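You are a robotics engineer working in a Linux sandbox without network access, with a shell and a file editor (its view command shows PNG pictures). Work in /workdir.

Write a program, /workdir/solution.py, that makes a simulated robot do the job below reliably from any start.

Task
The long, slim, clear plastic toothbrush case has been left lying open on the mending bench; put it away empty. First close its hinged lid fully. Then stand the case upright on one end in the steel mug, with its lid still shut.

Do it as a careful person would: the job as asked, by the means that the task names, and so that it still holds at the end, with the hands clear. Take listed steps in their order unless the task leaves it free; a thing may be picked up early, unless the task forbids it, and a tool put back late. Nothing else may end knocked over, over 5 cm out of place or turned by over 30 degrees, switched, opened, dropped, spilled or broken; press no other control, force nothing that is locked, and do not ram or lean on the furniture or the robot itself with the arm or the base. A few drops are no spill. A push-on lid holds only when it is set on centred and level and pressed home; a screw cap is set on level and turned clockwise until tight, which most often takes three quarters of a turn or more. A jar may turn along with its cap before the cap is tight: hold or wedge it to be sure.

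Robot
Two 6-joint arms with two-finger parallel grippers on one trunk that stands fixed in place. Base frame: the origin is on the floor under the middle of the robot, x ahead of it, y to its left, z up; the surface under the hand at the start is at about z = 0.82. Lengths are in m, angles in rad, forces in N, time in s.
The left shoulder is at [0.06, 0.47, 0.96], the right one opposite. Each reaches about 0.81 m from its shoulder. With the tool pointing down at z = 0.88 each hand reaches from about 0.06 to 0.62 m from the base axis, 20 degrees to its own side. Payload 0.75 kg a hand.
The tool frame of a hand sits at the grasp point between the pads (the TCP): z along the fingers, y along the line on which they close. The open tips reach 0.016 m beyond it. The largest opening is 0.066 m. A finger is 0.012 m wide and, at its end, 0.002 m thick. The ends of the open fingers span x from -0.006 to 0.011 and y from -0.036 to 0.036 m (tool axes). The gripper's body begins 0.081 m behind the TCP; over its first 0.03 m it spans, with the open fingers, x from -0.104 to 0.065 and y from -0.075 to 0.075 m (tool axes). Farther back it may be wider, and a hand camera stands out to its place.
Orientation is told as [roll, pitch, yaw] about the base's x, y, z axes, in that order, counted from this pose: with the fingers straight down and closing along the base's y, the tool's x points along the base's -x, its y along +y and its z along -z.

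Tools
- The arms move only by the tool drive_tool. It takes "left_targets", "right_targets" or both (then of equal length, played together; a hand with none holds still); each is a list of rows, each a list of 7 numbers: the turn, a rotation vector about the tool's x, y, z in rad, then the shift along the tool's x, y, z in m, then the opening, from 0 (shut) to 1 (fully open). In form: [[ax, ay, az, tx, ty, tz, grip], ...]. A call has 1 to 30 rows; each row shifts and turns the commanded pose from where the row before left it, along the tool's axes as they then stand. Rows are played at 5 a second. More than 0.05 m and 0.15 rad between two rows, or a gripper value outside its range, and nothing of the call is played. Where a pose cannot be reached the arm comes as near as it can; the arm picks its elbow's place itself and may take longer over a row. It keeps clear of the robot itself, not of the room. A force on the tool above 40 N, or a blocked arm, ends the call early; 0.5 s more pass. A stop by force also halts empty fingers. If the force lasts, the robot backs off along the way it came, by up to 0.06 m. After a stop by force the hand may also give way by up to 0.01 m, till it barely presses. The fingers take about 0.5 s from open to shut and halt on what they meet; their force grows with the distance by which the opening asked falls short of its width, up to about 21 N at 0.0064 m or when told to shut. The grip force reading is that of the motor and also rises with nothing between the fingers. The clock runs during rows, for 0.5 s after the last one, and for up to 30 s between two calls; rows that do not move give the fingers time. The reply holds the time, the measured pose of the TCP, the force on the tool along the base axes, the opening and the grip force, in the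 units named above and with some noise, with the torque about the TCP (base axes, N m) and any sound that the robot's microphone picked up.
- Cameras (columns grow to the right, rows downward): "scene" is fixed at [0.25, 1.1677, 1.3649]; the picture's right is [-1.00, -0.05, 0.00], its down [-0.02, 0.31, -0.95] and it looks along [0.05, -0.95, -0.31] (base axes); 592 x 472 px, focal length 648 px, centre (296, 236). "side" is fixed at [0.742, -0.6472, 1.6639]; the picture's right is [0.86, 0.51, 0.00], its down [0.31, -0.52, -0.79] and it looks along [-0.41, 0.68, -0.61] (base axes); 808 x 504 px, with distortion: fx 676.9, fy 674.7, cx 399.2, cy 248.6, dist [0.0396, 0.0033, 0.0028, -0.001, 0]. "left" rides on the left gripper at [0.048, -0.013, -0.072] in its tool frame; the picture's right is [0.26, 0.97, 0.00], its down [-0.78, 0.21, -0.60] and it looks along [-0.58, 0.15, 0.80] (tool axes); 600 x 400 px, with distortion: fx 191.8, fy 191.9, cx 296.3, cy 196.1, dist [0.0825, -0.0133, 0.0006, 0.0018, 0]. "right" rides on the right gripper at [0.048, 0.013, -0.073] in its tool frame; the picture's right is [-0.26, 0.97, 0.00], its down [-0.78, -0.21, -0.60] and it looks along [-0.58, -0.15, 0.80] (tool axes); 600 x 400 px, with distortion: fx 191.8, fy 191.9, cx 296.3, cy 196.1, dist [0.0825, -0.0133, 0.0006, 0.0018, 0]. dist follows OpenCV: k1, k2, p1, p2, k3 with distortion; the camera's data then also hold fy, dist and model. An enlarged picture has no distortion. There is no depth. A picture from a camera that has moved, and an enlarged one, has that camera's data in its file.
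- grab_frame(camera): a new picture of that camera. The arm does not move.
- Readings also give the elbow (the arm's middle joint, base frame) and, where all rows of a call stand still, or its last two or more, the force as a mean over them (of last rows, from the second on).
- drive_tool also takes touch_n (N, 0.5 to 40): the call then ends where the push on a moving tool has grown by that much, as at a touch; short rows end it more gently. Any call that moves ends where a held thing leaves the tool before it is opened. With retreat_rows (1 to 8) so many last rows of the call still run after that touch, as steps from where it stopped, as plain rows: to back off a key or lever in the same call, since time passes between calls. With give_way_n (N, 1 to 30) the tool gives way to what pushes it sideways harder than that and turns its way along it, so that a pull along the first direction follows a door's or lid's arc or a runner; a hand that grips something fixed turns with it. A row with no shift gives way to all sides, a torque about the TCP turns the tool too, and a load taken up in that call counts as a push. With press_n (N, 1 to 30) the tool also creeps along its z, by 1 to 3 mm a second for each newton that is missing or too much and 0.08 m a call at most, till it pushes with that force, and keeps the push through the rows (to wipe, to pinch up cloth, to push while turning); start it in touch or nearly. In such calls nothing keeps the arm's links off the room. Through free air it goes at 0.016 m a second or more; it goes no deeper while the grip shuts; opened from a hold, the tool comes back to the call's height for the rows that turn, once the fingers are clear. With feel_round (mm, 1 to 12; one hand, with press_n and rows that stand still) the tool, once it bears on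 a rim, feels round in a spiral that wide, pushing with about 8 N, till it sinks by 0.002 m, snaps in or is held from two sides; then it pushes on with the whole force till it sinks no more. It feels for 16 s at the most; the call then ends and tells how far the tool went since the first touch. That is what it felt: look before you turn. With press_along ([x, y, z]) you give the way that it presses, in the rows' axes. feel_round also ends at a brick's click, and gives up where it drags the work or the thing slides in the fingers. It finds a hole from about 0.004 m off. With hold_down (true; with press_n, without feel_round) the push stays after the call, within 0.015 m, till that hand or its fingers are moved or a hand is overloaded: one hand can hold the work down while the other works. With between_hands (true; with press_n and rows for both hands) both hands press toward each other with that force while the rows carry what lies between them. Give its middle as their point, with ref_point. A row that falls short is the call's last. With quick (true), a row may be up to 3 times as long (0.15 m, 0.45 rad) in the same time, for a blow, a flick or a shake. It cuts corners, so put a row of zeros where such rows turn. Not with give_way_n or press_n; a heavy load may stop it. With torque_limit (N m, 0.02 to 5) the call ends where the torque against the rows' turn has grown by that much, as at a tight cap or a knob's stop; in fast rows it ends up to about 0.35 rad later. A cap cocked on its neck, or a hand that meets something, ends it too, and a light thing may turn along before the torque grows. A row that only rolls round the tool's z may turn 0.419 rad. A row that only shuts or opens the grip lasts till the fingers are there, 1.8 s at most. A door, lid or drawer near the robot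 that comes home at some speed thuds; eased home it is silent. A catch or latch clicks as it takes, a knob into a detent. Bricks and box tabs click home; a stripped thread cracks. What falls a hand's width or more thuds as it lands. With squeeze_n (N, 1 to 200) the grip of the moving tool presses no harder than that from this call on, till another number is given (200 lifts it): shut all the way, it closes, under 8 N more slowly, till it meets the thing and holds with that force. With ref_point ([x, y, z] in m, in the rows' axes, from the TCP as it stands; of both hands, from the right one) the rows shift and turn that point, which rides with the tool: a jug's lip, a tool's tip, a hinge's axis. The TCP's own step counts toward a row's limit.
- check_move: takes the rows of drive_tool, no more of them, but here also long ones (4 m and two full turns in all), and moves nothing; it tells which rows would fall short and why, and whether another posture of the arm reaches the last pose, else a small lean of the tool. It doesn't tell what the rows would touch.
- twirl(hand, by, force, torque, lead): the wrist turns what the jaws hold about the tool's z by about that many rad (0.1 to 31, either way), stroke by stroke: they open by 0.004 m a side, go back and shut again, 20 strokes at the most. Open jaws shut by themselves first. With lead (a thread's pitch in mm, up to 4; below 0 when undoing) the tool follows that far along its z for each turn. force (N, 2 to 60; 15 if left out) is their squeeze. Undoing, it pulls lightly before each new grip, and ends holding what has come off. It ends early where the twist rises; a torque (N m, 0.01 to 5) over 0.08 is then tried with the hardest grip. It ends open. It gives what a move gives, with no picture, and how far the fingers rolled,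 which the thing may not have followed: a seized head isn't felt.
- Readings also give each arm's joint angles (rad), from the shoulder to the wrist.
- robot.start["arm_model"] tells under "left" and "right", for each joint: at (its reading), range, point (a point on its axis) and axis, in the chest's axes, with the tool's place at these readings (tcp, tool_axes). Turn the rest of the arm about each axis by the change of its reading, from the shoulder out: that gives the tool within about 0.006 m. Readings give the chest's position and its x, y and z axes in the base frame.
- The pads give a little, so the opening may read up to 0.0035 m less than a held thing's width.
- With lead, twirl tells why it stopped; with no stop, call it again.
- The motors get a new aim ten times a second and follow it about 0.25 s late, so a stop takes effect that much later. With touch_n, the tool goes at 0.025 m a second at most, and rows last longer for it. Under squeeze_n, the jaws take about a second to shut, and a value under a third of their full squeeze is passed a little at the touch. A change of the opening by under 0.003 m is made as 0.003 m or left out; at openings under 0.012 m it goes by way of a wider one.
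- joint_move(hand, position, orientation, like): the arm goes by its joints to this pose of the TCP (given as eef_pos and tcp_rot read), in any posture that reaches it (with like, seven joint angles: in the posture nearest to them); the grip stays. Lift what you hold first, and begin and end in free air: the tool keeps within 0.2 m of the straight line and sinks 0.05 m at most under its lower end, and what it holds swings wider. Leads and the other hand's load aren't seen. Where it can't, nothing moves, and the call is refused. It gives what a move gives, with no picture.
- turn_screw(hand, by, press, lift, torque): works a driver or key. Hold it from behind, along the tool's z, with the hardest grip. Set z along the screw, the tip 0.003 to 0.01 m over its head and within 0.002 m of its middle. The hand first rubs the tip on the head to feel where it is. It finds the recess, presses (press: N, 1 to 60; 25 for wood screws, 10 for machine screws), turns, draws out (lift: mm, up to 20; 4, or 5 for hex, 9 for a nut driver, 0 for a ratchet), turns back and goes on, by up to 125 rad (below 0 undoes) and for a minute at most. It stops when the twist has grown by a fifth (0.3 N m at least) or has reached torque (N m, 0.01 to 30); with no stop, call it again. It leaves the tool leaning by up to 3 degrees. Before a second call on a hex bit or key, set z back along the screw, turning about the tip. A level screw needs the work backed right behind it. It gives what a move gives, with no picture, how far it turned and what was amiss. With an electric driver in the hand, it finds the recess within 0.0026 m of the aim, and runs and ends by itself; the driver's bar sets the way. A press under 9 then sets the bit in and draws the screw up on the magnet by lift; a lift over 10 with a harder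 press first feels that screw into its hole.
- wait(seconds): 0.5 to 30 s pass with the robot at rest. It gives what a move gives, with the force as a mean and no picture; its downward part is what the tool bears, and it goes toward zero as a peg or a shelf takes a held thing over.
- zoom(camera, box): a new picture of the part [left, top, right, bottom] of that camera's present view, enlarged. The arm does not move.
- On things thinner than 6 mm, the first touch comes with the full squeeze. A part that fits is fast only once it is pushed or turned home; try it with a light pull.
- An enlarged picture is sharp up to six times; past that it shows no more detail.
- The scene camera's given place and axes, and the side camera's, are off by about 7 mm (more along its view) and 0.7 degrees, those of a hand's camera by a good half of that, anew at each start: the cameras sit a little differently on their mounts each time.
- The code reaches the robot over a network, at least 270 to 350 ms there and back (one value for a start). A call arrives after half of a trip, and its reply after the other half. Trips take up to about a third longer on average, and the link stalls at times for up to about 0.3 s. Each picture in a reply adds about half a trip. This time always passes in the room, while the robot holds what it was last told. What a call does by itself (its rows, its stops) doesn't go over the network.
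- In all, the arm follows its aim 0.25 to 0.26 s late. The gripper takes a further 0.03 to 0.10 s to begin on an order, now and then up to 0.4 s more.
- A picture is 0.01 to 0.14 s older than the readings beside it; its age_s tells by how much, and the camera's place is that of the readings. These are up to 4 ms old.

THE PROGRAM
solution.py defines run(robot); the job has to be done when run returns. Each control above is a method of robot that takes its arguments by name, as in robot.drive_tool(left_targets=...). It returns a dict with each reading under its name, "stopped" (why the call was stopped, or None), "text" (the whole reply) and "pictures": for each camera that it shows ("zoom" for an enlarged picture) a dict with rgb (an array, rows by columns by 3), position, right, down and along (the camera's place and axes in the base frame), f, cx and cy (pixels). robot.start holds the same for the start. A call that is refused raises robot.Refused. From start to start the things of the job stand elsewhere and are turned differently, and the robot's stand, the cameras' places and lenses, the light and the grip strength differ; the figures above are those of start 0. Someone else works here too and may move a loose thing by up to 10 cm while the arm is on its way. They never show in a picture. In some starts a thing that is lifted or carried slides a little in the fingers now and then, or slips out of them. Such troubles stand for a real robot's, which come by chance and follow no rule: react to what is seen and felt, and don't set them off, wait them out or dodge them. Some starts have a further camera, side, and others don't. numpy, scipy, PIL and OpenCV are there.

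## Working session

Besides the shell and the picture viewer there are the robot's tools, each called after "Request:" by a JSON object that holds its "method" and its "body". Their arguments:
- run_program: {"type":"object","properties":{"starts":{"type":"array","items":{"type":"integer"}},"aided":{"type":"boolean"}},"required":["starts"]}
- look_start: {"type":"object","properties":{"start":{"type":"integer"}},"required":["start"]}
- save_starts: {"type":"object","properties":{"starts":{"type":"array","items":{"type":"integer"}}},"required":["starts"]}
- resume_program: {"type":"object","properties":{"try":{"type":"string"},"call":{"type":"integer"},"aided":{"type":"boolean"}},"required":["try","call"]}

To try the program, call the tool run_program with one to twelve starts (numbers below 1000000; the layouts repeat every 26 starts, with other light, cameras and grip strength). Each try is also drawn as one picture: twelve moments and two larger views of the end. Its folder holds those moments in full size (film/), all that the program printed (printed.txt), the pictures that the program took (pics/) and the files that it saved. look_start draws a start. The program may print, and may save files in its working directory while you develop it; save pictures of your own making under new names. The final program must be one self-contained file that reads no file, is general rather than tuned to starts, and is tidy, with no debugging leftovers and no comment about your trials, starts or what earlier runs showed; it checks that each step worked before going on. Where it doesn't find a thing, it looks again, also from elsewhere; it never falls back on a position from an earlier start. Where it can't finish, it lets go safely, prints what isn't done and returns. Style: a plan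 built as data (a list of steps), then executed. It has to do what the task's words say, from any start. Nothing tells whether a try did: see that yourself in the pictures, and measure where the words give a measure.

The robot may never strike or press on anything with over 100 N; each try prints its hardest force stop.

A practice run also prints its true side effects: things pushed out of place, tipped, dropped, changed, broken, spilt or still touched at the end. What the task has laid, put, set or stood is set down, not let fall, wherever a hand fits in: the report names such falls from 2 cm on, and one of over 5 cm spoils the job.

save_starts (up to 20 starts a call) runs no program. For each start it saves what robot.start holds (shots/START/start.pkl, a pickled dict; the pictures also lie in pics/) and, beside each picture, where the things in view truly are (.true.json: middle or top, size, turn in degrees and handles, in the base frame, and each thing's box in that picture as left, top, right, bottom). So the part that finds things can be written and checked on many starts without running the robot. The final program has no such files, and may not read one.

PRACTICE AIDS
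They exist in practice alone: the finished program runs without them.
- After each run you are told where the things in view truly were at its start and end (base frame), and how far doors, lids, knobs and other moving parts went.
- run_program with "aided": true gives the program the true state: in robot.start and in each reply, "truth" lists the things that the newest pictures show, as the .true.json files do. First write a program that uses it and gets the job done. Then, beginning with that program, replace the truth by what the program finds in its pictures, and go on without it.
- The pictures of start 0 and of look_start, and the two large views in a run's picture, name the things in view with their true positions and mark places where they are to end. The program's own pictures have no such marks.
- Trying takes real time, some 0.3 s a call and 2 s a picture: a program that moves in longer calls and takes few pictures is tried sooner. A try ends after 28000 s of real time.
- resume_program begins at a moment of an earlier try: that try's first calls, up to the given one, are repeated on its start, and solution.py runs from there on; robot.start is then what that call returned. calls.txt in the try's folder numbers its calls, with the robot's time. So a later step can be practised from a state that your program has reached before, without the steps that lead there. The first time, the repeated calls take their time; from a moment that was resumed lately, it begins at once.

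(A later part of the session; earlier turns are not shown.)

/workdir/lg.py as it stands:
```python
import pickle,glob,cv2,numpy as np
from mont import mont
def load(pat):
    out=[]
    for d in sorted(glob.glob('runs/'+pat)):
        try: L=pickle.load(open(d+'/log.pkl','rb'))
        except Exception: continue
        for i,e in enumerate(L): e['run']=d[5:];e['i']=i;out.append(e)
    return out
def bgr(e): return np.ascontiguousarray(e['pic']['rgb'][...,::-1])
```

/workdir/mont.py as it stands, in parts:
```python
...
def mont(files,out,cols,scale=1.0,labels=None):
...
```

```bash
cd /workdir && python - <<'E'
from tu import *
r='runs/037_start8421/'
fs=[r+'film/04_109s.png',r+'film/05_125s.png',r+'film/06_155s.png',r+'pics/074_left.png',r+'pics/076_left.png',r+'pics/081_left.png',r+'pics/082_scene.png',r+'pics/085_side.png',r+'pics/083_right.png']
ims=[cv2.resize(cv2.imread(f),(600,440)) for f in fs]
mont(ims,'v/a.png',3,1.0,[f.split('/')[-1] for f in fs])
E
cat build.sh; cat tu.py; ls *.py; cat src/x_dev.py
```

```text
cd /workdir; cat src/a_geom.py src/b_arm.py src/c_see.py src/d_plan.py src/e_job.py > final.py; cat final.py src/x_dev.py > solution.py; python -m pyflakes final.py 2>/dev/null; python -c "import ast;ast.parse(open('solution.py').read())"
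from tv import *
import json
MOUNT={}
def upic(run,name):
    p=json.load(open(f'runs/{run}/pics/{name}.json')); p['rgb']=cv2.imread(f'runs/{run}/pics/{name}.png')[...,::-1].copy(); return p
class UA:
    def __init__(s,pose,opening,skew): s.pose,s.opening,s.skew=pose,opening,skew
def mount(cam):
    if cam not in MOUNT:
        st=pickle.load(open('shots/0/start.pkl','rb'))
        pose=Pose(st[cam+'_eef_pos'],Rotation.from_euler('xyz',st[cam+'_tcp_rot']).as_matrix()@TOOL_DOWN)
        MOUNT[cam]=pose.inverse()@camera_of(st['pictures'][cam])
    return MOUNT[cam]
SK={}
def uview(run,name,opening=0.066,skew=None):
    cam=name.split('_')[1]; p=upic(run,name); arm=None
    if cam in('left','right'):
        if skew is None:
            if (run,cam) not in SK: SK[run,cam]=mounting_error(uview(run,{'left':'002_left','right':'003_right'}[cam],0.066,np.zeros(3)))
            skew=SK[run,cam]
        arm=UA(camera_of(p)@mount(cam).inverse(),opening,skew)
    v=View(p,arm); im=np.ascontiguousarray(p['rgb'][...,::-1])
    if p.get('dist') is not None:
        im=cv2.undistort(im,np.array([[p['f'],0,p['cx']],[0,p['fy'],p['cy']],[0,0,1]]),np.array(p['dist']),None,np.array([[p['f'],0,p['cx']],[0,p['f'],p['cy']],[0,0,1]]))
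    v.im=im; return v
addskew.py
an9.py
bench.py
cal.py
cal2.py
cal3.py
cal4.py
camerr.py
chk.py
cmpheld.py
cmploc.py
ed.py
ev.py
ev10.py
ev2.py
ev3.py
ev4.py
ev5.py
ev6.py
ev7.py
ev8.py
ev9.py
final.py
folds.py
lg.py
mkresume.py
mkvar.py
mont.py
pics.py
solution.py
summ.py
t.py
t10.py
t11.py
t12.py
t13.py
t14.py
t15.py
t16.py
t17.py
t18.py
t19.py
t2.py
t3.py
t4.py
t5.py
t6.py
t7.py
t8.py
t9.py
tplan.py
tu.py
tv.py
unused.py
up.py
worst.py


import pickle, time, traceback
np.set_printoptions(precision=4, suppress=True, linewidth=200)
wrap = lambda a: (a + np.pi) % (2 * np.pi) - np.pi
class DEV:
    T = {}; log = []; out = open('trace.txt', 'w'); step = ''; job = None
def upd(r):
    for t in r.get('truth') or []: DEV.T[t['name']] = t
def say(*a): DEV.out.write(' '.join(map(str, a)) + '\n'); DEV.out.flush()
I = lambda v: '[' + ' '.join('%.0f' % x for x in v) + ']'
def show(c): return '%.3f %.3f z%+.0f y%.0f op%.0f b%d r%.0f p%.0f'%(c.x,c.y,1000*(c.z-TABLE),wrap(c.yaw)/DEG,c.opening/DEG,c.bottom*1000,c.roll/DEG,c.pitch/DEG)
def state():
    c = DEV.T.get('toothbrush travel case'); l = DEV.T.get('travel case lid'); m = DEV.T.get('steel mug')
    return '| %s y%s t%s lid %s mug %s' % (I(1000 * np.array(c['centre'])), c.get('yaw'), c.get('tilt'), l and l['now'], m and I(1000 * (m['centre'][:2] + 0.023 * rz(m['yaw'] * DEG)[:2, 0]))) if c else ''
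_follow = Arm.follow
def follow(s, path, **k):
    try: _follow(s, path, **k)
    finally:
        r = s.reading; upd(r)
        extra = [x for x in r['text'].split('\n') if not x.startswith(('left', 'right', 'time', 'chest')) or 'reach' in x]
        say('  ', r['time'], s.name[0], len(path), I(1000 * s.pose.p), 'lag', I(1000 * s.lag), 'F', I(s.force), 'w', s.opening, state(), extra or '')
Arm.follow = follow
_jump = Arm.jump
def jump(s, pose):
    _jump(s, pose); say('   JUMP', s.name[0], I(1000 * pose.p), '->', I(1000 * s.pose.p), s.reading['text'].split('\n')[0][:80])
Arm.jump = jump
class Spy:
    def __init__(s, robot): s.r = robot
    def __getattr__(s, k): return getattr(s.r, k)
    def keep(s, q, cam, key):
        upd(q); j = DEV.job; a = [a for a in j.arms if a.name == cam]
        DEV.log.append(dict(tag=DEV.step, cam=cam, zoom=key == 'zoom', pic=q['pictures'][key], T=dict(DEV.T), reading={k: v for k, v in (a[0].reading if a else {}).items() if k not in ('pictures', 'truth')},
                            case=vars(j.case).copy(), skew=a[0].skew.copy() if a else np.zeros(3), rim=j.planner.rim, grip=j.grip and (j.grip.p, j.grip.R)))
        return q
    def grab_frame(s, camera): return s.keep(s.r.grab_frame(camera=camera), camera, camera)
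    def zoom(s, camera, box): return s.keep(s.r.zoom(camera=camera, box=box), camera, 'zoom')
def spy(name, text):
    f = globals()[name]
    def g(*a, **k):
        t = time.process_time(); r = f(*a, **k); say(' #%d' % (len(DEV.log) - 1), name, text(r, *a), '%.1fs' % (time.process_time() - t)); return r
    globals()[name] = g
spy('find_case', lambda r, *a: '%.2f %s' % (r[0], show(r[1])))
spy('mouth_tint', lambda r, *a: '%.0f' % r)
spy('mounting_error', lambda r, *a: 1000 * r)
spy('best_posture', lambda r, *a: show(r))
spy('consensus', lambda r, *a: '%.2f %s' % (r[0], show(r[1])))
spy('find_mug', lambda r, *a: '%.2f %s' % r)
spy('fit_rim', lambda r, *a: '%.2f %s' % r)
spy('fit_held', lambda r, v, t, g: '%.2f end moved %s' % (r[0], I(1000 * ((g @ r[1].inverse()).place(np.array([[.097, 0, .0165]]))[0] - [.097, 0, .0165]))))
_track = Job.track
def track(s, hinge):
    global refit_case
    f = refit_case
    def g(*a): r = f(*a); say(' #%d' % (len(DEV.log) - 1), 'track %.2f' % r[0], show(r[1])); return r
    refit_case = g
    try: _track(s, hinge)
    finally: refit_case = f
Job.track = track
def wrapped(step):
    def action(job):
        DEV.step, DEV.job = step.name, job; say(step.name.upper())
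        try: step.action(job)
        except Setback as e: say('SETBACK', e); raise
        except Exception: say('SETBACK', traceback.format_exc()); raise
    return step._replace(action=action)
PLAN = [wrapped(step) for step in PLAN]
_run = run
def run(robot):
    upd(robot.start)
    try: _run(Spy(robot))
    except Exception: print(traceback.format_exc()[-1200:])
    finally: pickle.dump(DEV.log, open('log.pkl', 'wb'))
```

View /workdir/v/a.png

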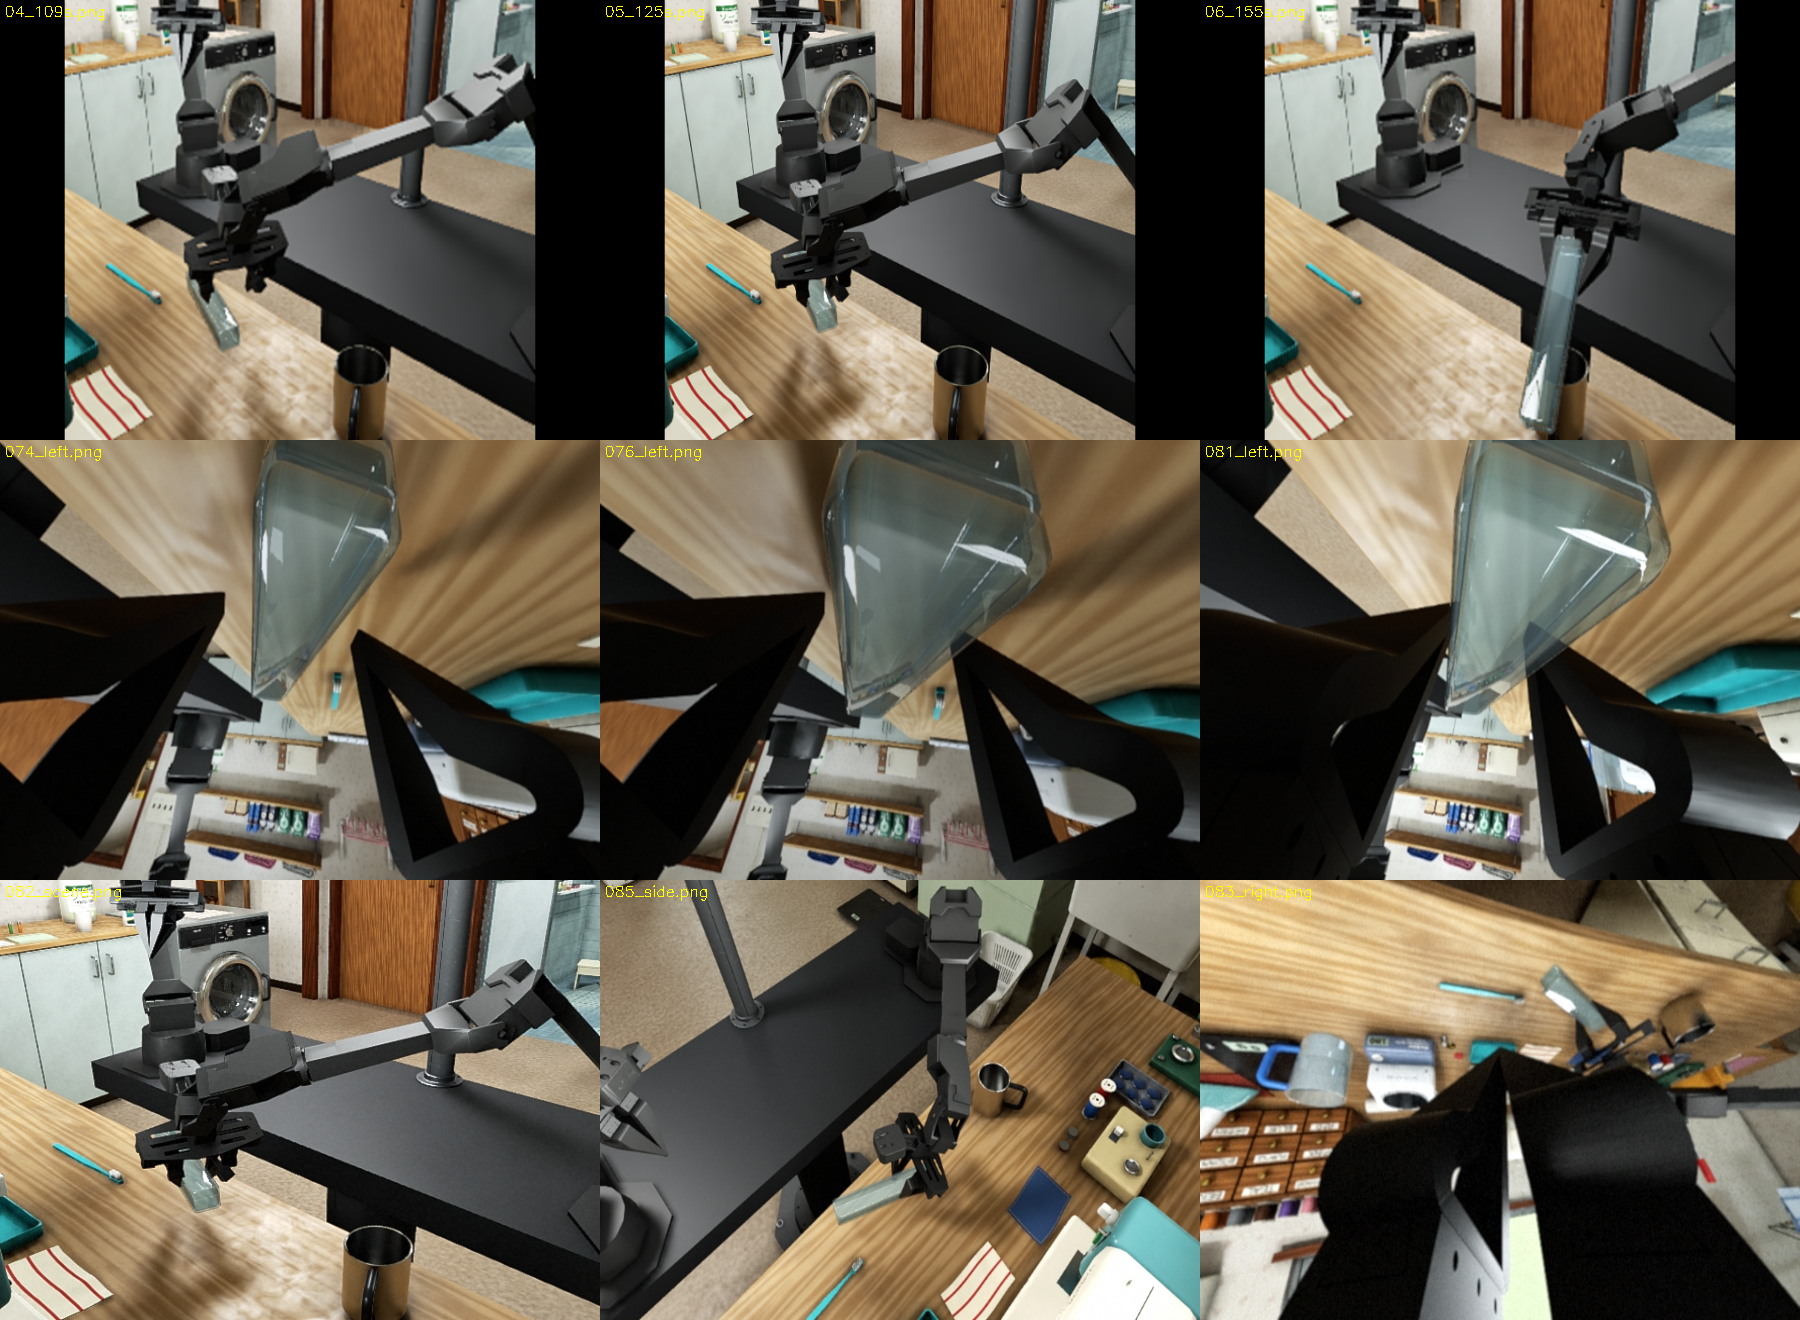

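```bash
cd /workdir && ls runs | wc -l && python - <<'E'
import glob,re,os
rows=[]
for f in sorted(glob.glob('runs/*/trace.txt')):
    L=open(f).read().split('\n'); cur=None
    for i,l in enumerate(L):
        if l=='ERECT': cur=[]
        elif cur is not None and 'fit_held' in l: cur.append(l.strip())
        elif cur is not None and re.match('^[A-Z]+$',l):
            rows.append((f.split('/')[1],cur)); cur=None
rows=[r for r in rows if int(r[0][:3])>=14]
print(len(rows))
import collections
print(collections.Counter(len(c) for _,c in rows))
for r,c in rows:
    if len(c)>=2: print(r,[ ' '.join(x.split()[0:1]+x.split()[2:3]+x.split()[5:8]) for x in c])
E
ls runs | cut -c1-3 | uniq -c | tr '\n' ' '
```

```text
152
48
Counter({1: 41, 0: 3, 3: 3, 2: 1})
019_start524 ['#25 0.44 [-3 4 -19]', '#26 0.59 [-2 2 -13]']
022_start2624 ['#37 0.43 [21 -0 27]', '#38 0.44 [-12 -0 31]', '#39 0.46 [-13 1 32]']
022_start2624 ['#47 0.47 [-12 -0 36]', '#48 0.46 [-12 -1 36]', '#49 0.37 [-11 -2 36]']
022_start2624 ['#57 0.45 [24 -2 39]', '#58 0.45 [21 -3 40]', '#59 0.34 [25 -3 38]']
      1 003       1 004       1 005       2 006       1 007       1 008       3 009       3 010       4 011       4 012       8 013       6 014       9 015      10 016       8 017      10 018       2 019       8 020       8 021       3 022       1 024       1 025       1 026       1 027      12 028       7 029       7 030       1 031       1 033       1 034       8 035       8 036      10 037 
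```

```bash
cd /workdir && sed -n 160,260p solution.py && sed -n 705,1006p solution.py
```

```text
        room = min((q - self.low).min(), (self.high - q).min())
        if room < 5 * spare or np.abs(np.diff(q, axis=0)).max(initial=0) > 2:
            return np.inf
        return np.exp(-stretch / 0.025) + np.exp(-room / 0.25)


# ---------------------------------------------------------------- the arms

class Arm:
    """One arm. It aims past each goal by what gravity and joint friction take away."""

    def __init__(self, robot, name):
        self.robot, self.name, self.reading = robot, name, robot.start
        self.kin = Kinematics(robot.start["arm_model"][name], np.array(robot.start["chest position"]))
        self.mount, self.skew = self.pose.inverse() @ camera_of(robot.start["pictures"][name]), np.zeros(3)
        self.grip, self.clicked = 1.0, False
        self.restart(self.joints)

    @property
    def joints(self):
        return np.array(self.reading[self.name + "_joint angles"])[Kinematics.JOINTS]

    @property
    def pose(self):
        angles = self.reading[self.name + "_tcp_rot"]
        return Pose(self.reading[self.name + "_eef_pos"],
                    Rotation.from_euler("xyz", angles).as_matrix() @ TOOL_DOWN)

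    @property
    def target(self):
        return self.kin.forward(self.goal)

    @property
    def lag(self):
        return self.pose.p - self.target.p

    @property
    def opening(self):
        return self.reading[self.name + "_grip_width"]

    @property
    def force(self):
        return self.reading[self.name + "_contact_force"]

    def losses(self, q):
        """The joints' sag and the half width of their friction bands."""
        lever = norm(self.kin.wrist(self.kin.forward(q))[:2])
        return (np.array([0, 0.004 - 0.055 * lever, -0.0065, 0, 0, 0]),
                np.array([0.0035, 0.007 + 0.02 * lever, 0.009, 0.004, 0.005, 0.004]))

    def restart(self, aim):
        self.aim, self.goal = aim, self.joints
        sag, band = self.losses(self.goal)
        self.slack = np.clip((aim - self.goal - sag) / band, -1, 1)

    def jump(self, pose):
        """Go by the joints, which also makes the commanded pose known exactly."""
        q = self.kin.inverse(pose)
        q = q + self.losses(q)[0]
        pose = self.kin.forward(q)
        angles = Rotation.from_matrix(pose.R @ TOOL_DOWN).as_euler("xyz")
        self.reading = self.robot.joint_move(hand=self.name, position=pose.p.tolist(),
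                                             orientation=angles.tolist(), like=np.insert(q, 2, 0).tolist())
        self.restart(q)

    def follow(self, path):
        """Play a path of joint angles, one row for each."""
        rows, last = [], self.kin.forward(self.aim)
        for q in path:
            self.slack = np.clip(self.slack + (q - self.goal) / 0.002, -1, 1)
            sag, band = self.losses(q)
            self.goal, self.aim = q, q + sag + band * self.slack
            for pose in last.towards(self.kin.forward(self.aim), 0.048, 0.145):
                step, last = last.inverse() @ pose, pose
                rows.append([*Rotation.from_matrix(step.R).as_rotvec().tolist(), *step.p.tolist(), self.grip])
        for first in range(0, len(rows), 30):
            self.reading = self.robot.drive_tool(**{self.name + "_targets": rows[first:first + 30]})
            text = self.reading["text"]
            self.clicked |= any(line.startswith("heard") and "click" in line for line in text.splitlines())
            if self.reading["stopped"] or "out of reach" in text:
                reason = self.reading["stopped"] or "a pose was out of reach"
                self.restart(self.joints)
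                self.jump(self.pose)
                raise Setback(reason)

    def line(self, *poses, step=0.02, spare=-0.02):
        """Go through these poses in straight lines."""
        legs, last = [], self.target
        for pose in poses:
            legs += list(last.towards(pose, step))
            last = pose
        legs = Pose.stack(legs)
        if not np.isfinite(self.kin.strain(legs, spare)):
            raise Setback("a pose is out of reach")
        self.follow(self.kin.inverse(legs))

        self.grip = opening / JAWS
        self.follow([self.goal])



# ---------------------------------------------------------------- motions, told in the frame of the case

Hold = namedtuple("Hold", "pitch flip shift")
HOLDS = [Hold(pitch * DEG, flip, shift)
         for pitch, flip, shift in product(range(-40, 41, 10), (0, np.pi), (0, -0.04, 0.04))]
LEAD, LIFT, HOVER, PRONGS = 0.015, 0.03, 0.035, 0.010


def reach_for(point, hold, roll=0.0):
    """The pose that brings the fingertips to a point."""
    R = rx(roll * DEG) @ ry(hold.pitch) @ rz(hold.flip) @ TOOL_DOWN
    return Pose(np.add(point, [hold.shift, 0, 0]) - TIP * R[:, 2], R)


def backed(pose, distance):
    return pose + -distance * pose.R[:, 2]


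def on_flap(case, hold, lean, along, off, lead=0.0, roll=None):
    """Fingertips `along` the flap and `off` its inner side, while it leans forward by `lean` degrees."""
    point = [0, WIDTH / 2 - lead, case.bottom] + rx(lean * DEG) @ [0, off, along]
    return reach_for(point, hold, lean if roll is None else roll)


def lean_of(case):
    return 90 - case.opening / DEG


def rocking(case, hold):
    """Into the case that has tipped on to its lid, and along the arc of the tray's rim until the tray lies flat."""
    tray = Case(0, 0, 0, case.opening, LID, 0, case.tipping).parts()[1]
    heel, rim = tray.place(np.array([[0, WIDTH / 2, TRAY], [0, -WIDTH / 2, 0]]))
    tilt = np.pi - case.opening + case.tipping
    inside = [rim + [0, -0.018, height] for height in (0.045, 0.02, -0.009)]
    arc = [heel + rx(-share * tilt) @ (rim - heel) + [0, 0.004 * share - 0.008, -0.009]
           for share in np.linspace(0, 1, 7)]
    return [reach_for(point, hold, -15) for point in (*inside, *arc, arc[-1] + [0, -0.006, 0.05])]


def in_pinch(case, hold, lean, lead=0.0, roll=None):
    """Fingertips on both sides of the flap, with their lower corners well short of the hinge."""
    return on_flap(case, hold, lean, 0.015 + 0.007 * abs(np.sin(hold.pitch)), case.flap / 2, lead, roll)


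def pinching(case, hold):
    """Down from above the standing flap until the fingers are astride it."""
    roll = np.clip(lean_of(case) + 10, -10, 30)
    astride = in_pinch(case, hold, (lean_of(case) + roll) / 2, roll=roll)
    return [backed(astride, distance) for distance in (0.055, 0.027, 0.013, 0)]


def folding(case, hold):
    """Roll about the hinge. Drawing the case forward meanwhile keeps its lower part flat."""
    first = np.clip(lean_of(case) + 10, -10, 30)
    return [in_pinch(case, hold, first + share * (50 - first), LEAD * share) + (0.007 * share - 0.004) * UP
            for share in np.linspace(0.15, 1, 6)]


def leaving(case, hold):
    """Out from the half-shut flap, and above the case."""
    return [on_flap(case, hold, 48, 0.055, case.flap / 2 + 0.0035, roll=50), reach_for([0, -0.005, 0.09], hold, 30)]


def sweeping(case, hold):
    """With the back of the shut fingers, from behind the flap and along its arc until it is nearly down."""
    first = lean_of(case)
    return [leaving(case, hold)[1], on_flap(case, hold, first - 10, 0.04, case.flap + 0.022, roll=50),
            on_flap(case, hold, first, 0.024, case.flap + 0.018, roll=50)] + [
        on_flap(case, hold, first + share * (86 - first), 0.024, case.flap + 0.003, 0.006 * share, 50 - 20 * share)
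        for share in np.linspace(0, 1, 6)]


def pressing(case, hold, along):
    """Down to the flap's free edge with both fingertips, and along its arc until it lies flat."""
    first = min(lean_of(case), 85)
    return [reach_for([0, -0.005, 0.075], hold, 8), on_flap(case, hold, first, along, case.flap + 0.01, roll=8)] + [
        on_flap(case, hold, lean, along, case.flap, roll=8) for lean in (first, 90)]


def gripping(case, hold):
    """Down from above the shut case until the fingers are astride it."""
    return [backed(reach_for([0, 0, 0.009], hold), distance) for distance in (0.07, 0.04, 0.02, 0)]


def viewing(R, point):
    """With the tool turned like this, the pose from which the camera sees all of a case at this point."""
    return Pose(point - R @ [-0.04, 0, 0.11], R)


def upright(rim, heading, height, aside=0.0, short=0.0):
    """The case's frame with its +x end down, this high over the rim; it may stand aside or short of the mug."""
    R = rz(heading) @ ry(np.pi / 2)
    return Pose(rim + height * UP - R @ [LENGTH / 2, -aside, (TRAY + LID) / 2 - short], R)


def sighting(arm, rim, heading):
    """The upright frame from which the mug shows in the gap between the fingers."""
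    return upright(rim, heading, HOVER, -0.03 * np.sign(arm.kin.shoulder[1]), -0.015)


# ---------------------------------------------------------------- planning

FINGERS = np.array([[x, side * y, z] for side in (-1, 1) for x in (-0.01, 0.01)
                    for y, z in ((0.036, TIP), (0.05, -0.015), (0.065, -0.045))])
BODY = np.vstack([grid((-0.03, 0, 0.03), np.linspace(-0.075, 0.075, 5), (-0.081, -0.12)),
                  grid((-0.104, -0.07, 0.065), (-0.03, 0, 0.03), (-0.081, -0.12)),
                  grid((-0.04, 0.04), (-0.04, 0.04), (-0.16, -0.22))])
OUTLINE = grid(np.linspace(-LENGTH / 2, LENGTH / 2, 9), (-WIDTH / 2, WIDTH / 2), (0, TRAY + LID))
FOOTPRINT = grid(np.linspace(-0.105, 0.105, 22), np.linspace(-0.036, 0.036, 8), [0])


def cheapest(options, complaint):
    options = [option for option in options if np.isfinite(option[0])]
    if not options:
        raise Impasse(complaint)
    return min(options, key=lambda option: option[0])[1:]


class Planner:
    """Chooses arms, grips and paths that are in reach and keep clear of the bench and the mug."""

    def __init__(self, arms):
        self.arms, self.caution = arms, 1.0
        self.bench, self.rim, self.crest = None, None, RIM

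    def from_mug(self, points):
        """How far points keep from the mug and what stands in it, wherever its handle may be."""
        return np.maximum(points[..., 2] - self.crest,
                          norm(points[..., :2] - self.rim[:2]) - MUG_RADIUS - self.caution * HANDLE)

    def near_mug(self, points, margin):
        return self.from_mug(points).min() < margin

    def well_on_bench(self, frame):
        return frame.p[0] > self.bench.edge + 0.04 * self.caution

    def clear(self, poses, margin=0.01):
        body = poses.place(BODY)
        return (body[..., 2].min() > TABLE + 0.015 and body[..., 0].max() < BACK_LIMIT + 0.04 * (1 - self.caution)
                and not self.near_mug(body, margin) and not self.near_mug(poses.place(FINGERS), margin / 2))

    def effort(self, arm, poses, spare=0.008):
        strain = arm.kin.strain(poses, spare - 0.012 * (1 - self.caution))
        return strain if np.isfinite(strain) and self.clear(poses) else np.inf

    @staticmethod
    def travel(arm, pose):
        return np.abs(arm.kin.inverse(pose) - arm.goal).max()

    def route(self, arm, pose, load=None):
        """A joint path to this pose, arched as much as it takes to pass over things."""
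        start, end = arm.goal, arm.kin.inverse(pose)
        share = np.linspace(0, 1, 61)[:, None]
        arch = np.sin(np.pi * share)
        blend = np.clip(1.3 * share - 0.15, 0, 1)
        best = None
        for rise, fold in sorted(product((0, 0.12, 0.25, 0.4, 0.6), (0, 0.3, 0.6)), key=sum):
            path = start + (blend if rise else share) * (end - start) + arch * [0, -rise - fold / 2, fold, 0, 0, 0]
            path = np.clip(path, arm.kin.low - 0.05, arm.kin.high + 0.05)
            poses = arm.kin.forward(path)
            points = poses.place(np.vstack([FINGERS, BODY] + ([] if load is None else [load.place(OUTLINE)])))
            gap = np.minimum(points[..., 2] - TABLE - 0.065, BACK_LIMIT - points[..., 0])
            gap = np.minimum(gap, self.from_mug(points) - 0.02).min(1)
            allowed = np.minimum(0, np.minimum(gap[0] + 0.3 * share[:, 0], gap[-1] + 0.3 * (1 - share[:, 0])))
            breach = (allowed - gap).max()
            if best is None or breach < best[0]:
                best = breach, path
            if breach < 0.003:
                break
        breach, path = best
        if breach > 0.03:
            raise Impasse("there is no clear path")
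        poses = arm.kin.forward(path)
        swing = Rotation.from_matrix(poses.R[1:] @ np.swapaxes(poses.R[:-1], 1, 2)).magnitude()
        rows = np.r_[0, np.cumsum(np.maximum(norm(np.diff(poses.p, axis=0)) / 0.03, swing / 0.11) + 1e-6)]
        marks = np.linspace(0, rows[-1], int(rows[-1]) + 2)[1:]
        return np.column_stack([np.interp(marks, rows, joint) for joint in path.T])

    def view(self, point, yaw):
        """An arm and a pose to look at what lies at this point, along this direction if it can."""
        options = []
        for arm, twist, pitch, roll in product(self.arms, range(0, 360, 30), (-40, -25, -10, 5), (-30, -15, 0, 15, 30)):
            pose = viewing(rz(yaw + twist * DEG) @ rx(roll * DEG) @ ry(pitch * DEG) @ TOOL_DOWN, point)
            cost = self.effort(arm, pose) + 3 * abs(np.sin(twist * DEG)) + abs(roll) / 30 + abs(pitch + 10) / 60
            if np.isfinite(cost):
                options.append((cost + 0.15 * self.travel(arm, pose), arm, pose))
        return cheapest(options, "no arm can look there")

    def holds(self, case, motion, spare=0.008):
        """The costs of making a motion with each arm in each hold, the cheapest first."""
        options = []
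        for arm, hold in product(self.arms, HOLDS):
            poses = case.frame @ Pose.stack(motion(case, hold))
            overhang = max(0.0, self.bench.edge + 0.045 - case.shifted(hold.shift, 0).x)
            cost = self.effort(arm, poses, spare) + (hold.pitch / DEG / 25) ** 2 + 10 * abs(hold.shift) + 80 * overhang
            if np.isfinite(cost):
                options.append((cost + 0.15 * self.travel(arm, poses[0]), arm, hold))
        return sorted(options, key=lambda option: option[0])

    def headings(self, arm, grip, spare):
        """The costs of the ways to face the mug with the case held in this grip."""
        outward = self.rim - arm.kin.shoulder
        options = []
        for heading in np.arctan2(outward[1], outward[0]) + np.pi + np.arange(-70, 71, 10) * DEG:
            over, down = (upright(self.rim, heading, height) @ grip for height in (HOVER, -MUG_DEPTH - 0.01))
            poses = Pose.stack([sighting(arm, self.rim, heading) @ grip, over, down, backed(down, 0.08)])
            options.append((self.effort(arm, poses, spare), heading))
        return options

    def backdrops(self, arm, heading, grip):
        """Poses near the mug in which the camera sees the held case's end against bare wood, the best first."""
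        options, patch = [], grid([LENGTH / 2], np.linspace(-0.03, 0.03, 5), np.linspace(-0.015, 0.035, 5))
        for aside, short in grid(np.arange(-0.2, 0.21, 0.04), np.arange(-0.08, 0.17, 0.04)):
            frame = upright(self.rim, heading, HOVER, aside, short)
            camera, around = (frame @ grip @ arm.mount).p, frame.place(patch)
            behind = camera + (around - camera) * (TABLE - camera[2]) / (around[:, 2:] - camera[2])
            hidden = (behind[:, 0] < self.bench.edge + 0.02) | (norm(behind[:, :2] - self.rim[:2]) < 0.07)
            cost = 10 * (1 - self.bench.bare(behind) + hidden.mean()) + 4 * np.hypot(aside, short)
            if not self.near_mug(frame.place(OUTLINE), 0.02):
                options.append((cost + 0.5 * self.effort(arm, frame @ grip, 0.004), frame @ grip))
        return [pose for cost, pose in sorted(options, key=lambda option: option[0]) if np.isfinite(cost)]

    def takers(self):
        """The grips in which some arm can stand the shut case in the mug."""
        options = []
        for arm, pitch, shift in product(self.arms, (10, 20, 30, 40), (-0.022, -0.03)):
            hold = Hold(-pitch * DEG, 0.0, shift)
            poses = gripping(None, hold)
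            cost = min(self.headings(arm, poses[-1], 0.012))[0] + abs(pitch - 30) / 25 + (shift > -0.025) * 0.3
            if np.isfinite(cost):
                options.append((cost, arm, hold, Pose.stack([*poses, poses[-1] + 0.04 * UP])))
        return options

    def taking(self, frame, takers):
        return [(cost + self.effort(arm, frame @ Pose(R=rz(end)) @ poses), arm, hold, end)
                for (cost, arm, hold, poses), end in product(takers, (0, np.pi))]

    def spots(self, case):
        """Frames on bare bench to which the case could be moved, the nearest first."""
        spots = []
        for x, y in grid(np.arange(0.33, 0.56, 0.03), case.y + np.arange(-0.36, 0.37, 0.04)):
            for swing in np.arange(-165, 166, 15) * DEG:
                spots.append((4 * np.hypot(x - case.x, y - case.y) + 0.5 * abs(swing), x, y, swing))
        for cost, x, y, swing in sorted(spots):
            frame = Pose([x, y, case.z], rz(case.yaw + swing))
            room = frame.place(FOOTPRINT)
            if (self.well_on_bench(frame) and not self.near_mug(room, 0.02)
                    and self.bench.bare(room) > 0.885 + 0.1 * self.caution):
                yield 1.5 + cost, frame

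    def shelf(self, arm, case, grip):
        """The nearest spot on which the arm can lay the case that it holds; failing that, where it took it."""
        for _, spot in chain([(0, case.frame)], self.spots(case)):
            poses = Pose.stack([spot @ grip, spot @ grip + LIFT * UP])
            if np.isfinite(self.effort(arm, poses, 0.0)) and not self.near_mug(spot.place(OUTLINE), 0.0):
                return spot
        return case.frame

    def ferry(self, arm, case, spot, grip):
        """The cost of carrying the case low over the bench to a spot."""
        frames = (case.frame + LIFT * UP).towards(spot + LIFT * UP, 0.03, 0.2)
        if self.near_mug(frames.place(OUTLINE * [1, 2, 1]), -0.01):
            return np.inf
        return self.effort(arm, frames @ grip, 0.004)

    def closing(self, case):
        """The arm and hold for closing the lid, and the spot to which the case must go first, if any."""
        takers, holds, half = self.takers(), [], replace(case, opening=55 * DEG, roll=0.0)
        for cost, arm, hold in self.holds(case, pinching):
            later = [pose + [0, -LEAD, 0] for pose in leaving(half, hold) + sweeping(half, hold)]
            holds.append((cost, arm, hold, pinching(case, hold)[-1], Pose.stack(folding(case, hold) + later)))
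        best = (np.inf,)
        for detour, spot in chain([(0, None)], self.spots(case)):
            if not holds or detour + holds[0][0] > best[0]:
                break
            frame, relay = spot or case.frame, None
            shut = frame @ Pose([0, -LEAD - 0.006, 0])
            for cost, arm, hold, grip, poses in holds if self.well_on_bench(shut) else []:
                if cost + detour < best[0]:
                    cost += detour + self.effort(arm, frame @ poses)
                    if cost < best[0] and spot:
                        cost += self.ferry(arm, case, spot, grip)
                    if cost < best[0]:
                        if relay is None:
                            relay = min([3.0] + [option[0] for option in self.taking(shut, takers)])
                        best = min(best, (cost + relay, arm, hold, spot), key=lambda option: option[0])
        return cheapest([best], "no arm can close the lid")

    def relaying(self, case, takers):
        """The arm, hold and spot for moving the shut case to where it can be taken to the mug."""
        holds, best = self.holds(case, gripping), (np.inf,)
        for detour, spot in self.spots(case) if holds and takers else []:
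            if detour + holds[0][0] > best[0]:
                break
            detour += min(option[0] for option in self.taking(spot, takers))
            for cost, arm, hold in holds:
                if cost + detour < best[0]:
                    cost += detour + self.ferry(arm, case, spot, gripping(case, hold)[-1])
                    best = min(best, (cost, arm, hold, spot), key=lambda option: option[0])
        return cheapest([best], "the case cannot be brought within reach of the mug")
```

```bash
cd /workdir && cat runs/037_start8421/pics/088_zoom.json; echo; cat runs/037_start8421/pics/090_zoom.json; echo; cat runs/037_start8421/pics/095_zoom.json; echo; cat runs/037_start8421/pics/081_left.json; echo; sed -n 50,160p solution.py; cat tv.py; cat mkresume.py
```

```text
{"position": [0.3912, 0.1621, 1.1527], "right": [0.4655, -0.8595, 0.2109], "down": [-0.7804, -0.511, -0.3603], "along": [0.4175, 0.0031, -0.9087], "f": 484.9, "cx": 357.4, "cy": 113.3, "age_s": 0.03}
{"position": [0.3149, 0.1349, 1.1527], "right": [0.4665, -0.8595, 0.2091], "down": [-0.7831, -0.5112, -0.3543], "along": [0.4114, 0.0016, -0.9114], "f": 484.9, "cx": 357.4, "cy": 113.3, "age_s": 0.045}
{"position": [0.3517, 0.3076, 1.1545], "right": [0.4681, -0.8559, 0.2195], "down": [-0.78, -0.517, -0.3526], "along": [0.4152, -0.0061, -0.9097], "f": 488.1, "cx": 315.6, "cy": 73.7, "age_s": 0.026}
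{"position": [0.4088, 0.0552, 0.9159], "right": [0.9802, -0.1455, -0.134], "down": [0.0594, -0.4297, 0.901], "along": [-0.1887, -0.8911, -0.4126], "f": 191.8, "cx": 296.3, "cy": 196.1, "fy": 191.9, "dist": [0.0825, -0.0133, 0.0006, 0.0018, 0], "model": "radial", "age_s": 0.042}
def rx(angle):
    return about(0, angle)


def ry(angle):
    return about(1, angle)


def rz(angle):
    return about(2, angle)


def turn(vector):
    return Rotation.from_rotvec(vector).as_matrix()


def norm(vectors):
    return np.linalg.norm(vectors, axis=-1)


class Pose:
    """A rigid frame, or an array of them: position p and rotation R."""

    def __init__(self, p=(0, 0, 0), R=np.eye(3)):
        self.p, self.R = np.asarray(p, float), np.asarray(R, float)

    @staticmethod
    def stack(poses):
        return Pose([pose.p for pose in poses], [pose.R for pose in poses])

    def __getitem__(self, index):
        return Pose(self.p[index], self.R[index])

    def __matmul__(self, other):
        return Pose(self.p + (self.R @ other.p[..., None])[..., 0], self.R @ other.R)

    def __add__(self, shift):
        return Pose(self.p + shift, self.R)

    def inverse(self):
        return Pose(-self.p @ self.R, self.R.T)

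    def place(self, points):
        return self.p[..., None, :] + points @ np.swapaxes(self.R, -1, -2)

    def towards(self, other, step, angle=0.09):
        """Evenly spaced frames after this one, up to and with the other."""
        swing = Rotation.from_matrix(other.R @ self.R.T).as_rotvec()
        count = int(np.ceil(max(1, norm(other.p - self.p) / step, norm(swing) / angle)))
        share = np.arange(1, count + 1)[:, None] / count
        return Pose(self.p + share * (other.p - self.p), turn(share * swing) @ self.R)


def camera_of(picture):
    return Pose(picture["position"], np.column_stack([picture[axis] for axis in ("right", "down", "along")]))


class Kinematics:
    """Closed-form kinematics of one arm, with the elbow up and the wrist bent down."""

    JOINTS = [0, 1, 3, 4, 5, 6]
    FLANGE = np.array([[0.0, 0, 1], [0, 1, 0], [-1, 0, 0]])

    def __init__(self, model, chest):
        points, at = np.array(model["point"]) + chest, model["at"]
        self.side = np.sign(model["axis"][0][2])
        self.shoulder = points[1]
        outward = rz(self.side * at[0])[:, 0]
        upper, fore = points[3] - points[1], points[5] - points[3]
        self.upper, self.fore = norm(upper), norm(fore)
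        self.hand = norm(np.array(model["tcp"]) + chest - points[5])
        self.upper_zero = np.arctan2(upper[2], upper @ outward) + at[1]
        self.fore_zero = np.arctan2(fore[2], fore @ outward) + at[1] + at[3]
        self.low, self.high = np.array(model["range"])[self.JOINTS].T + [[0.12], [-0.12]]
        self.low[4] = 0.2

    def forward(self, q):
        q = np.moveaxis(q, -1, 0)
        base = rz(self.side * q[0])
        upper = base @ ry(q[1] - self.upper_zero)
        fore = base @ ry(q[1] + q[2] - self.fore_zero)
        R = fore @ rx(self.side * q[3]) @ ry(q[4]) @ rx(self.side * q[5]) @ self.FLANGE
        wrist = self.shoulder + self.upper * upper[..., 0] + self.fore * fore[..., 0]
        return Pose(wrist + self.hand * R[..., 2], R)

    def wrist(self, pose):
        """The wrist's place as seen from the shoulder."""
        return pose.p - self.hand * pose.R[..., 2] - self.shoulder

    def inverse(self, pose):
        wrist = self.wrist(pose)
        a, b = self.upper, self.fore
        span = np.clip(norm(wrist), 0.1, a + b - 0.003)
        yaw = np.arctan2(wrist[..., 1], wrist[..., 0])
        rise = np.arctan2(wrist[..., 2], norm(wrist[..., :2]))
        upper = rise + np.arccos((a * a + span * span - b * b) / (2 * a * span))
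        fore = rise - np.arccos((b * b + span * span - a * a) / (2 * b * span))
        M = np.swapaxes(rz(yaw) @ ry(-fore), -1, -2) @ pose.R @ self.FLANGE.T
        lift = self.upper_zero - upper
        return np.stack([self.side * yaw, lift, self.fore_zero - lift - fore,
                         self.side * np.arctan2(M[..., 1, 0], -M[..., 2, 0]),
                         np.arccos(np.clip(M[..., 0, 0], -1, 1)),
                         self.side * np.arctan2(M[..., 0, 1], M[..., 0, 2])], -1)

    def strain(self, poses, spare=0.0):
        """How near a run of poses comes to the arm's limits; infinite beyond them."""
        stretch = self.upper + self.fore - 0.008 - norm(self.wrist(poses)).max()
        if stretch < spare:
            return np.inf
        q = self.inverse(poses).reshape(-1, 6)
        room = min((q - self.low).min(), (self.high - q).min())
from lg import *
import time,sys,os
exec(''.join(open('src/'+f).read() for f in('a_geom.py','c_see.py')))
if os.environ.get('VAR'): exec(open('var/%s.py'%os.environ['VAR']).read())
np.set_printoptions(precision=3,suppress=True,linewidth=200)
wrap = lambda a: (a + np.pi) % (2 * np.pi) - np.pi
class A:
    def __init__(s,e):
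        r,h=e['reading'],e['cam']; s.opening=r[h+'_grip_width']; s.skew=e.get('skew',np.zeros(3))
        s.pose=Pose(r[h+'_eef_pos'],Rotation.from_euler('xyz',r[h+'_tcp_rot']).as_matrix()@TOOL_DOWN)
def view(e):
    v=View(e['pic'],A(e) if e['cam'] in('left','right') else None,not e.get('zoom')); p=e['pic']; im=bgr(e)
    if p.get('dist') is not None:
        im=cv2.undistort(im,np.array([[p['f'],0,p['cx']],[0,p['fy'],p['cy']],[0,0,1]]),np.array(p['dist']),None,np.array([[p['f'],0,p['cx']],[0,p['f'],p['cy']],[0,0,1]]))
    v.im=im; return v
def maps(v):
    im=v.im.copy().astype(float); im[...,0]+=120*v.clear; im[...,1]+=40*v.wood; im[~v.seen]=im[~v.seen]*0.8+[0,0,50]
    return np.clip(im,0,255).astype(np.uint8)
def draw(v,frames,shapes,im,k=1):
    part,pts,n=silhouette(v,frames,shapes)
    if not len(part): return
    px=v.project(Pose.stack(frames)[part].place(pts[:,None])[:,0]); off,hit=nearest_steps(v,px,n,2)
    for p,h in zip(px,hit): cv2.circle(im,tuple(int(x) for x in np.clip(((p+.5)*k-.5)*8,-1e5,1e5)),8,(0,int(255*min(1,2*h)),int(255*min(1,2-2*h))),-1,cv2.LINE_AA,3)
def dcase(v,c,im=None):
    if im is None: im=v.im.copy();im[~v.seen]=im[~v.seen]*0.8+[0,0,50]
    draw(v,c.parts(),[rounded_box(c.bottom),rounded_box(c.flap)],im); return im
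def tcase(e):
    c=e['T']['toothbrush travel case'];return Case(*c['centre'][:2],c['yaw']*DEG,e['T']['travel case lid']['now']*DEG)
def tmug(e):
    m=e['T']['steel mug']; return np.array(m['centre'][:2])+0.023*rz(m['yaw']*DEG)[:2,0]
def show(c): return '%.3f %.3f z%+.0f y%.0f op%.0f b%d r%.0f p%.0f'%(c.x,c.y,1000*(c.z-TABLE),wrap(c.yaw)/DEG,c.opening/DEG,c.bottom*1000,c.roll/DEG,c.pitch/DEG)
def shots(starts):
    import json
    for s in starts:
        st=pickle.load(open(f'shots/{s}/start.pkl','rb')); T={}
        for f in glob.glob(f'shots/{s}/pics/*.true.json'):
            for t in json.load(open(f))['things']: T[t['name']]=t
        for cam,p in st['pictures'].items(): yield dict(run='shot_%d'%s,tag='start',cam=cam,pic=p,T=T,reading=st)
import pickle,sys,numpy as np,json
st=pickle.load(open(f'shots/{sys.argv[1]}/start.pkl','rb'))
lit=json.dumps({k:st[k] for k in('arm_model','chest position')},default=lambda a:a.tolist()).replace('false','False')
s=open('solution.py').read()
s+=f'''
_run2 = run
SKEW = {sys.argv[2]}
mounting_error = lambda view: np.array(SKEW[view.arm.name]) / 1000
def run(robot):
    start = dict({lit}); pics = {{}}
    robot.drive_tool(left_targets=[[0,0,0,0,0,0,1]]*4, right_targets=[[0,0,0,0,0,0,1]]*4)
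    for cam in {list(st['pictures'])}: pics[cam] = robot.grab_frame(camera=cam)['pictures'][cam]
    start.update(robot.wait(seconds=0.5)); start['pictures'] = pics
    class R:
        def __getattr__(s, k): return start if k == 'start' else getattr(robot, k)
    _run2(R())
'''
open('solution.py','w').write(s)
if len(sys.argv)>3:
    open('solution.py','a').write('''
_init = Job.__init__
def init(s, robot):
    _init(s, robot); s.arms[0].clicked = True; s.case = replace(POSTURES[2], x=0.42, y=-0.13, yaw=0.9); s.regrips = 2
Job.__init__ = init
''')
```

```bash
cd /workdir && cat > er.py <<'E'
import glob,json,os,re,numpy as np
def erects(run):
    fs=sorted(glob.glob(f'{run}/pics/*.json')); out=[]; prev=None; cur=None
    for f in fs:
        n=os.path.basename(f)[:-5]; j=json.load(open(f))
        if n.endswith('zoom'):
            key=(j['f'],j['cx'],j['cy'])
            if prev!='zoom': cur=[n]; out.append(cur); k0=key
            elif cur is not None and key==k0: cur.append(n)
            else: cur=None
            prev='zoom'
        else: prev='x'
    return out
if __name__=='__main__':
    import collections; C=collections.Counter()
    for run in sorted(glob.glob('runs/0[23]*')):
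        if int(run[5:8])<20: continue
        e=erects(run)
        for x in e: C[len(x)]+=1
        if any(len(x)>1 for x in e): print(run,e,open(run+'/printed.txt').read().count('\n'))
    print(C)
E
python er.py
```

```text
runs/021_start2624 [['176_zoom', '178_zoom', '181_zoom'], ['203_zoom', '205_zoom', '207_zoom'], ['228_zoom', '230_zoom', '232_zoom'], ['286_zoom']] 9
runs/022_start2624 [['134_zoom', '137_zoom', '139_zoom'], ['158_zoom', '160_zoom', '162_zoom'], ['182_zoom', '184_zoom', '186_zoom'], ['238_zoom']] 7
runs/036_start6951 [['166_zoom', '168_zoom', '171_zoom']] 4
runs/036_start7371 [['078_zoom', '080_zoom']] 1
runs/037_start8421 [['088_zoom', '090_zoom', '093_zoom'], ['206_zoom']] 3
Counter({1: 77, 3: 8, 2: 1})
```

```bash
cd /workdir && cat runs/036_start6951/printed.txt runs/036_start7371/printed.txt; python - <<'E'
from tu import *
import re
fs=[('036_start6951',n) for n in (166,168,171)]+[('036_start7371',78),('036_start7371',80),('037_start8421',206),('022_start2624',134),('022_start2624',238)]
ims=[cv2.resize(cv2.imread(glob.glob(f'runs/{r}/pics/{n:03d}_*.png')[0]),(600,400)) for r,n in fs]
mont(ims,'v/a.png',4,0.75,[f'{r[-4:]} {n}' for r,n in fs])
for f in sorted(glob.glob('runs/*/trace.txt')):
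    if int(f[5:8])<14: continue
    L=open(f).read().split('\n')
    for i,l in enumerate(L):
        if l=='ERECT':
            j=i+1
            while j<len(L) and not re.match('^[A-Z]+$',L[j]): j+=1
            if not any('fit_held' in x for x in L[i:j]): print(f,[x[:120] for x in L[i:j][:4]])
E
```

```text
take: the case is not where it was
take: the case is not where it was
take: stopped in row 4 (left hand): the held thing left the tool; the commanded pose is now the measured one
Done: the case is shut and stands in the mug.
Done: the case is shut and stands in the mug.
runs/015_start23/trace.txt ['ERECT', '   JUMP l [377 6 973] -> [376 6 973] time: 109.7', '   109.7 l 20 [376 6 973] lag [0 -0 -0] F [-8 9 -4] w 0.0 | [374 -37 831] y-106.0 t0 lid -0.0 mug [393 272] ', 'SETBACK stopped in row 5 (left hand): the held thing left the tool; the commanded pose is now the measured one']
runs/015_start25/trace.txt ['ERECT', '   JUMP r [393 -300 1008] -> [393 -300 1008] time: 94.9', '   94.9 r 27 [393 -300 1008] lag [0 -0 0] F [2 0 -2] w 0.0 | [384 -347 831] y52.0 t0 lid -0.0 mug [476 -115] ', 'SETBACK stopped in row 8 (right hand): the held thing left the tool; the commanded pose is now the measured one']
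runs/016_start28/trace.txt ['ERECT', '   JUMP l [414 10 975] -> [414 11 975] time: 140.5', '   140.5 l 20 [414 11 975] lag [-1 -0 -1] F [-3 2 -1] w 0.0 | [383 -37 831] y-108.0 t0 lid -0.0 mug [362 192] ', 'SETBACK stopped in row 5 (left hand): the held thing left the tool; the commanded pose is now the measured one']
```

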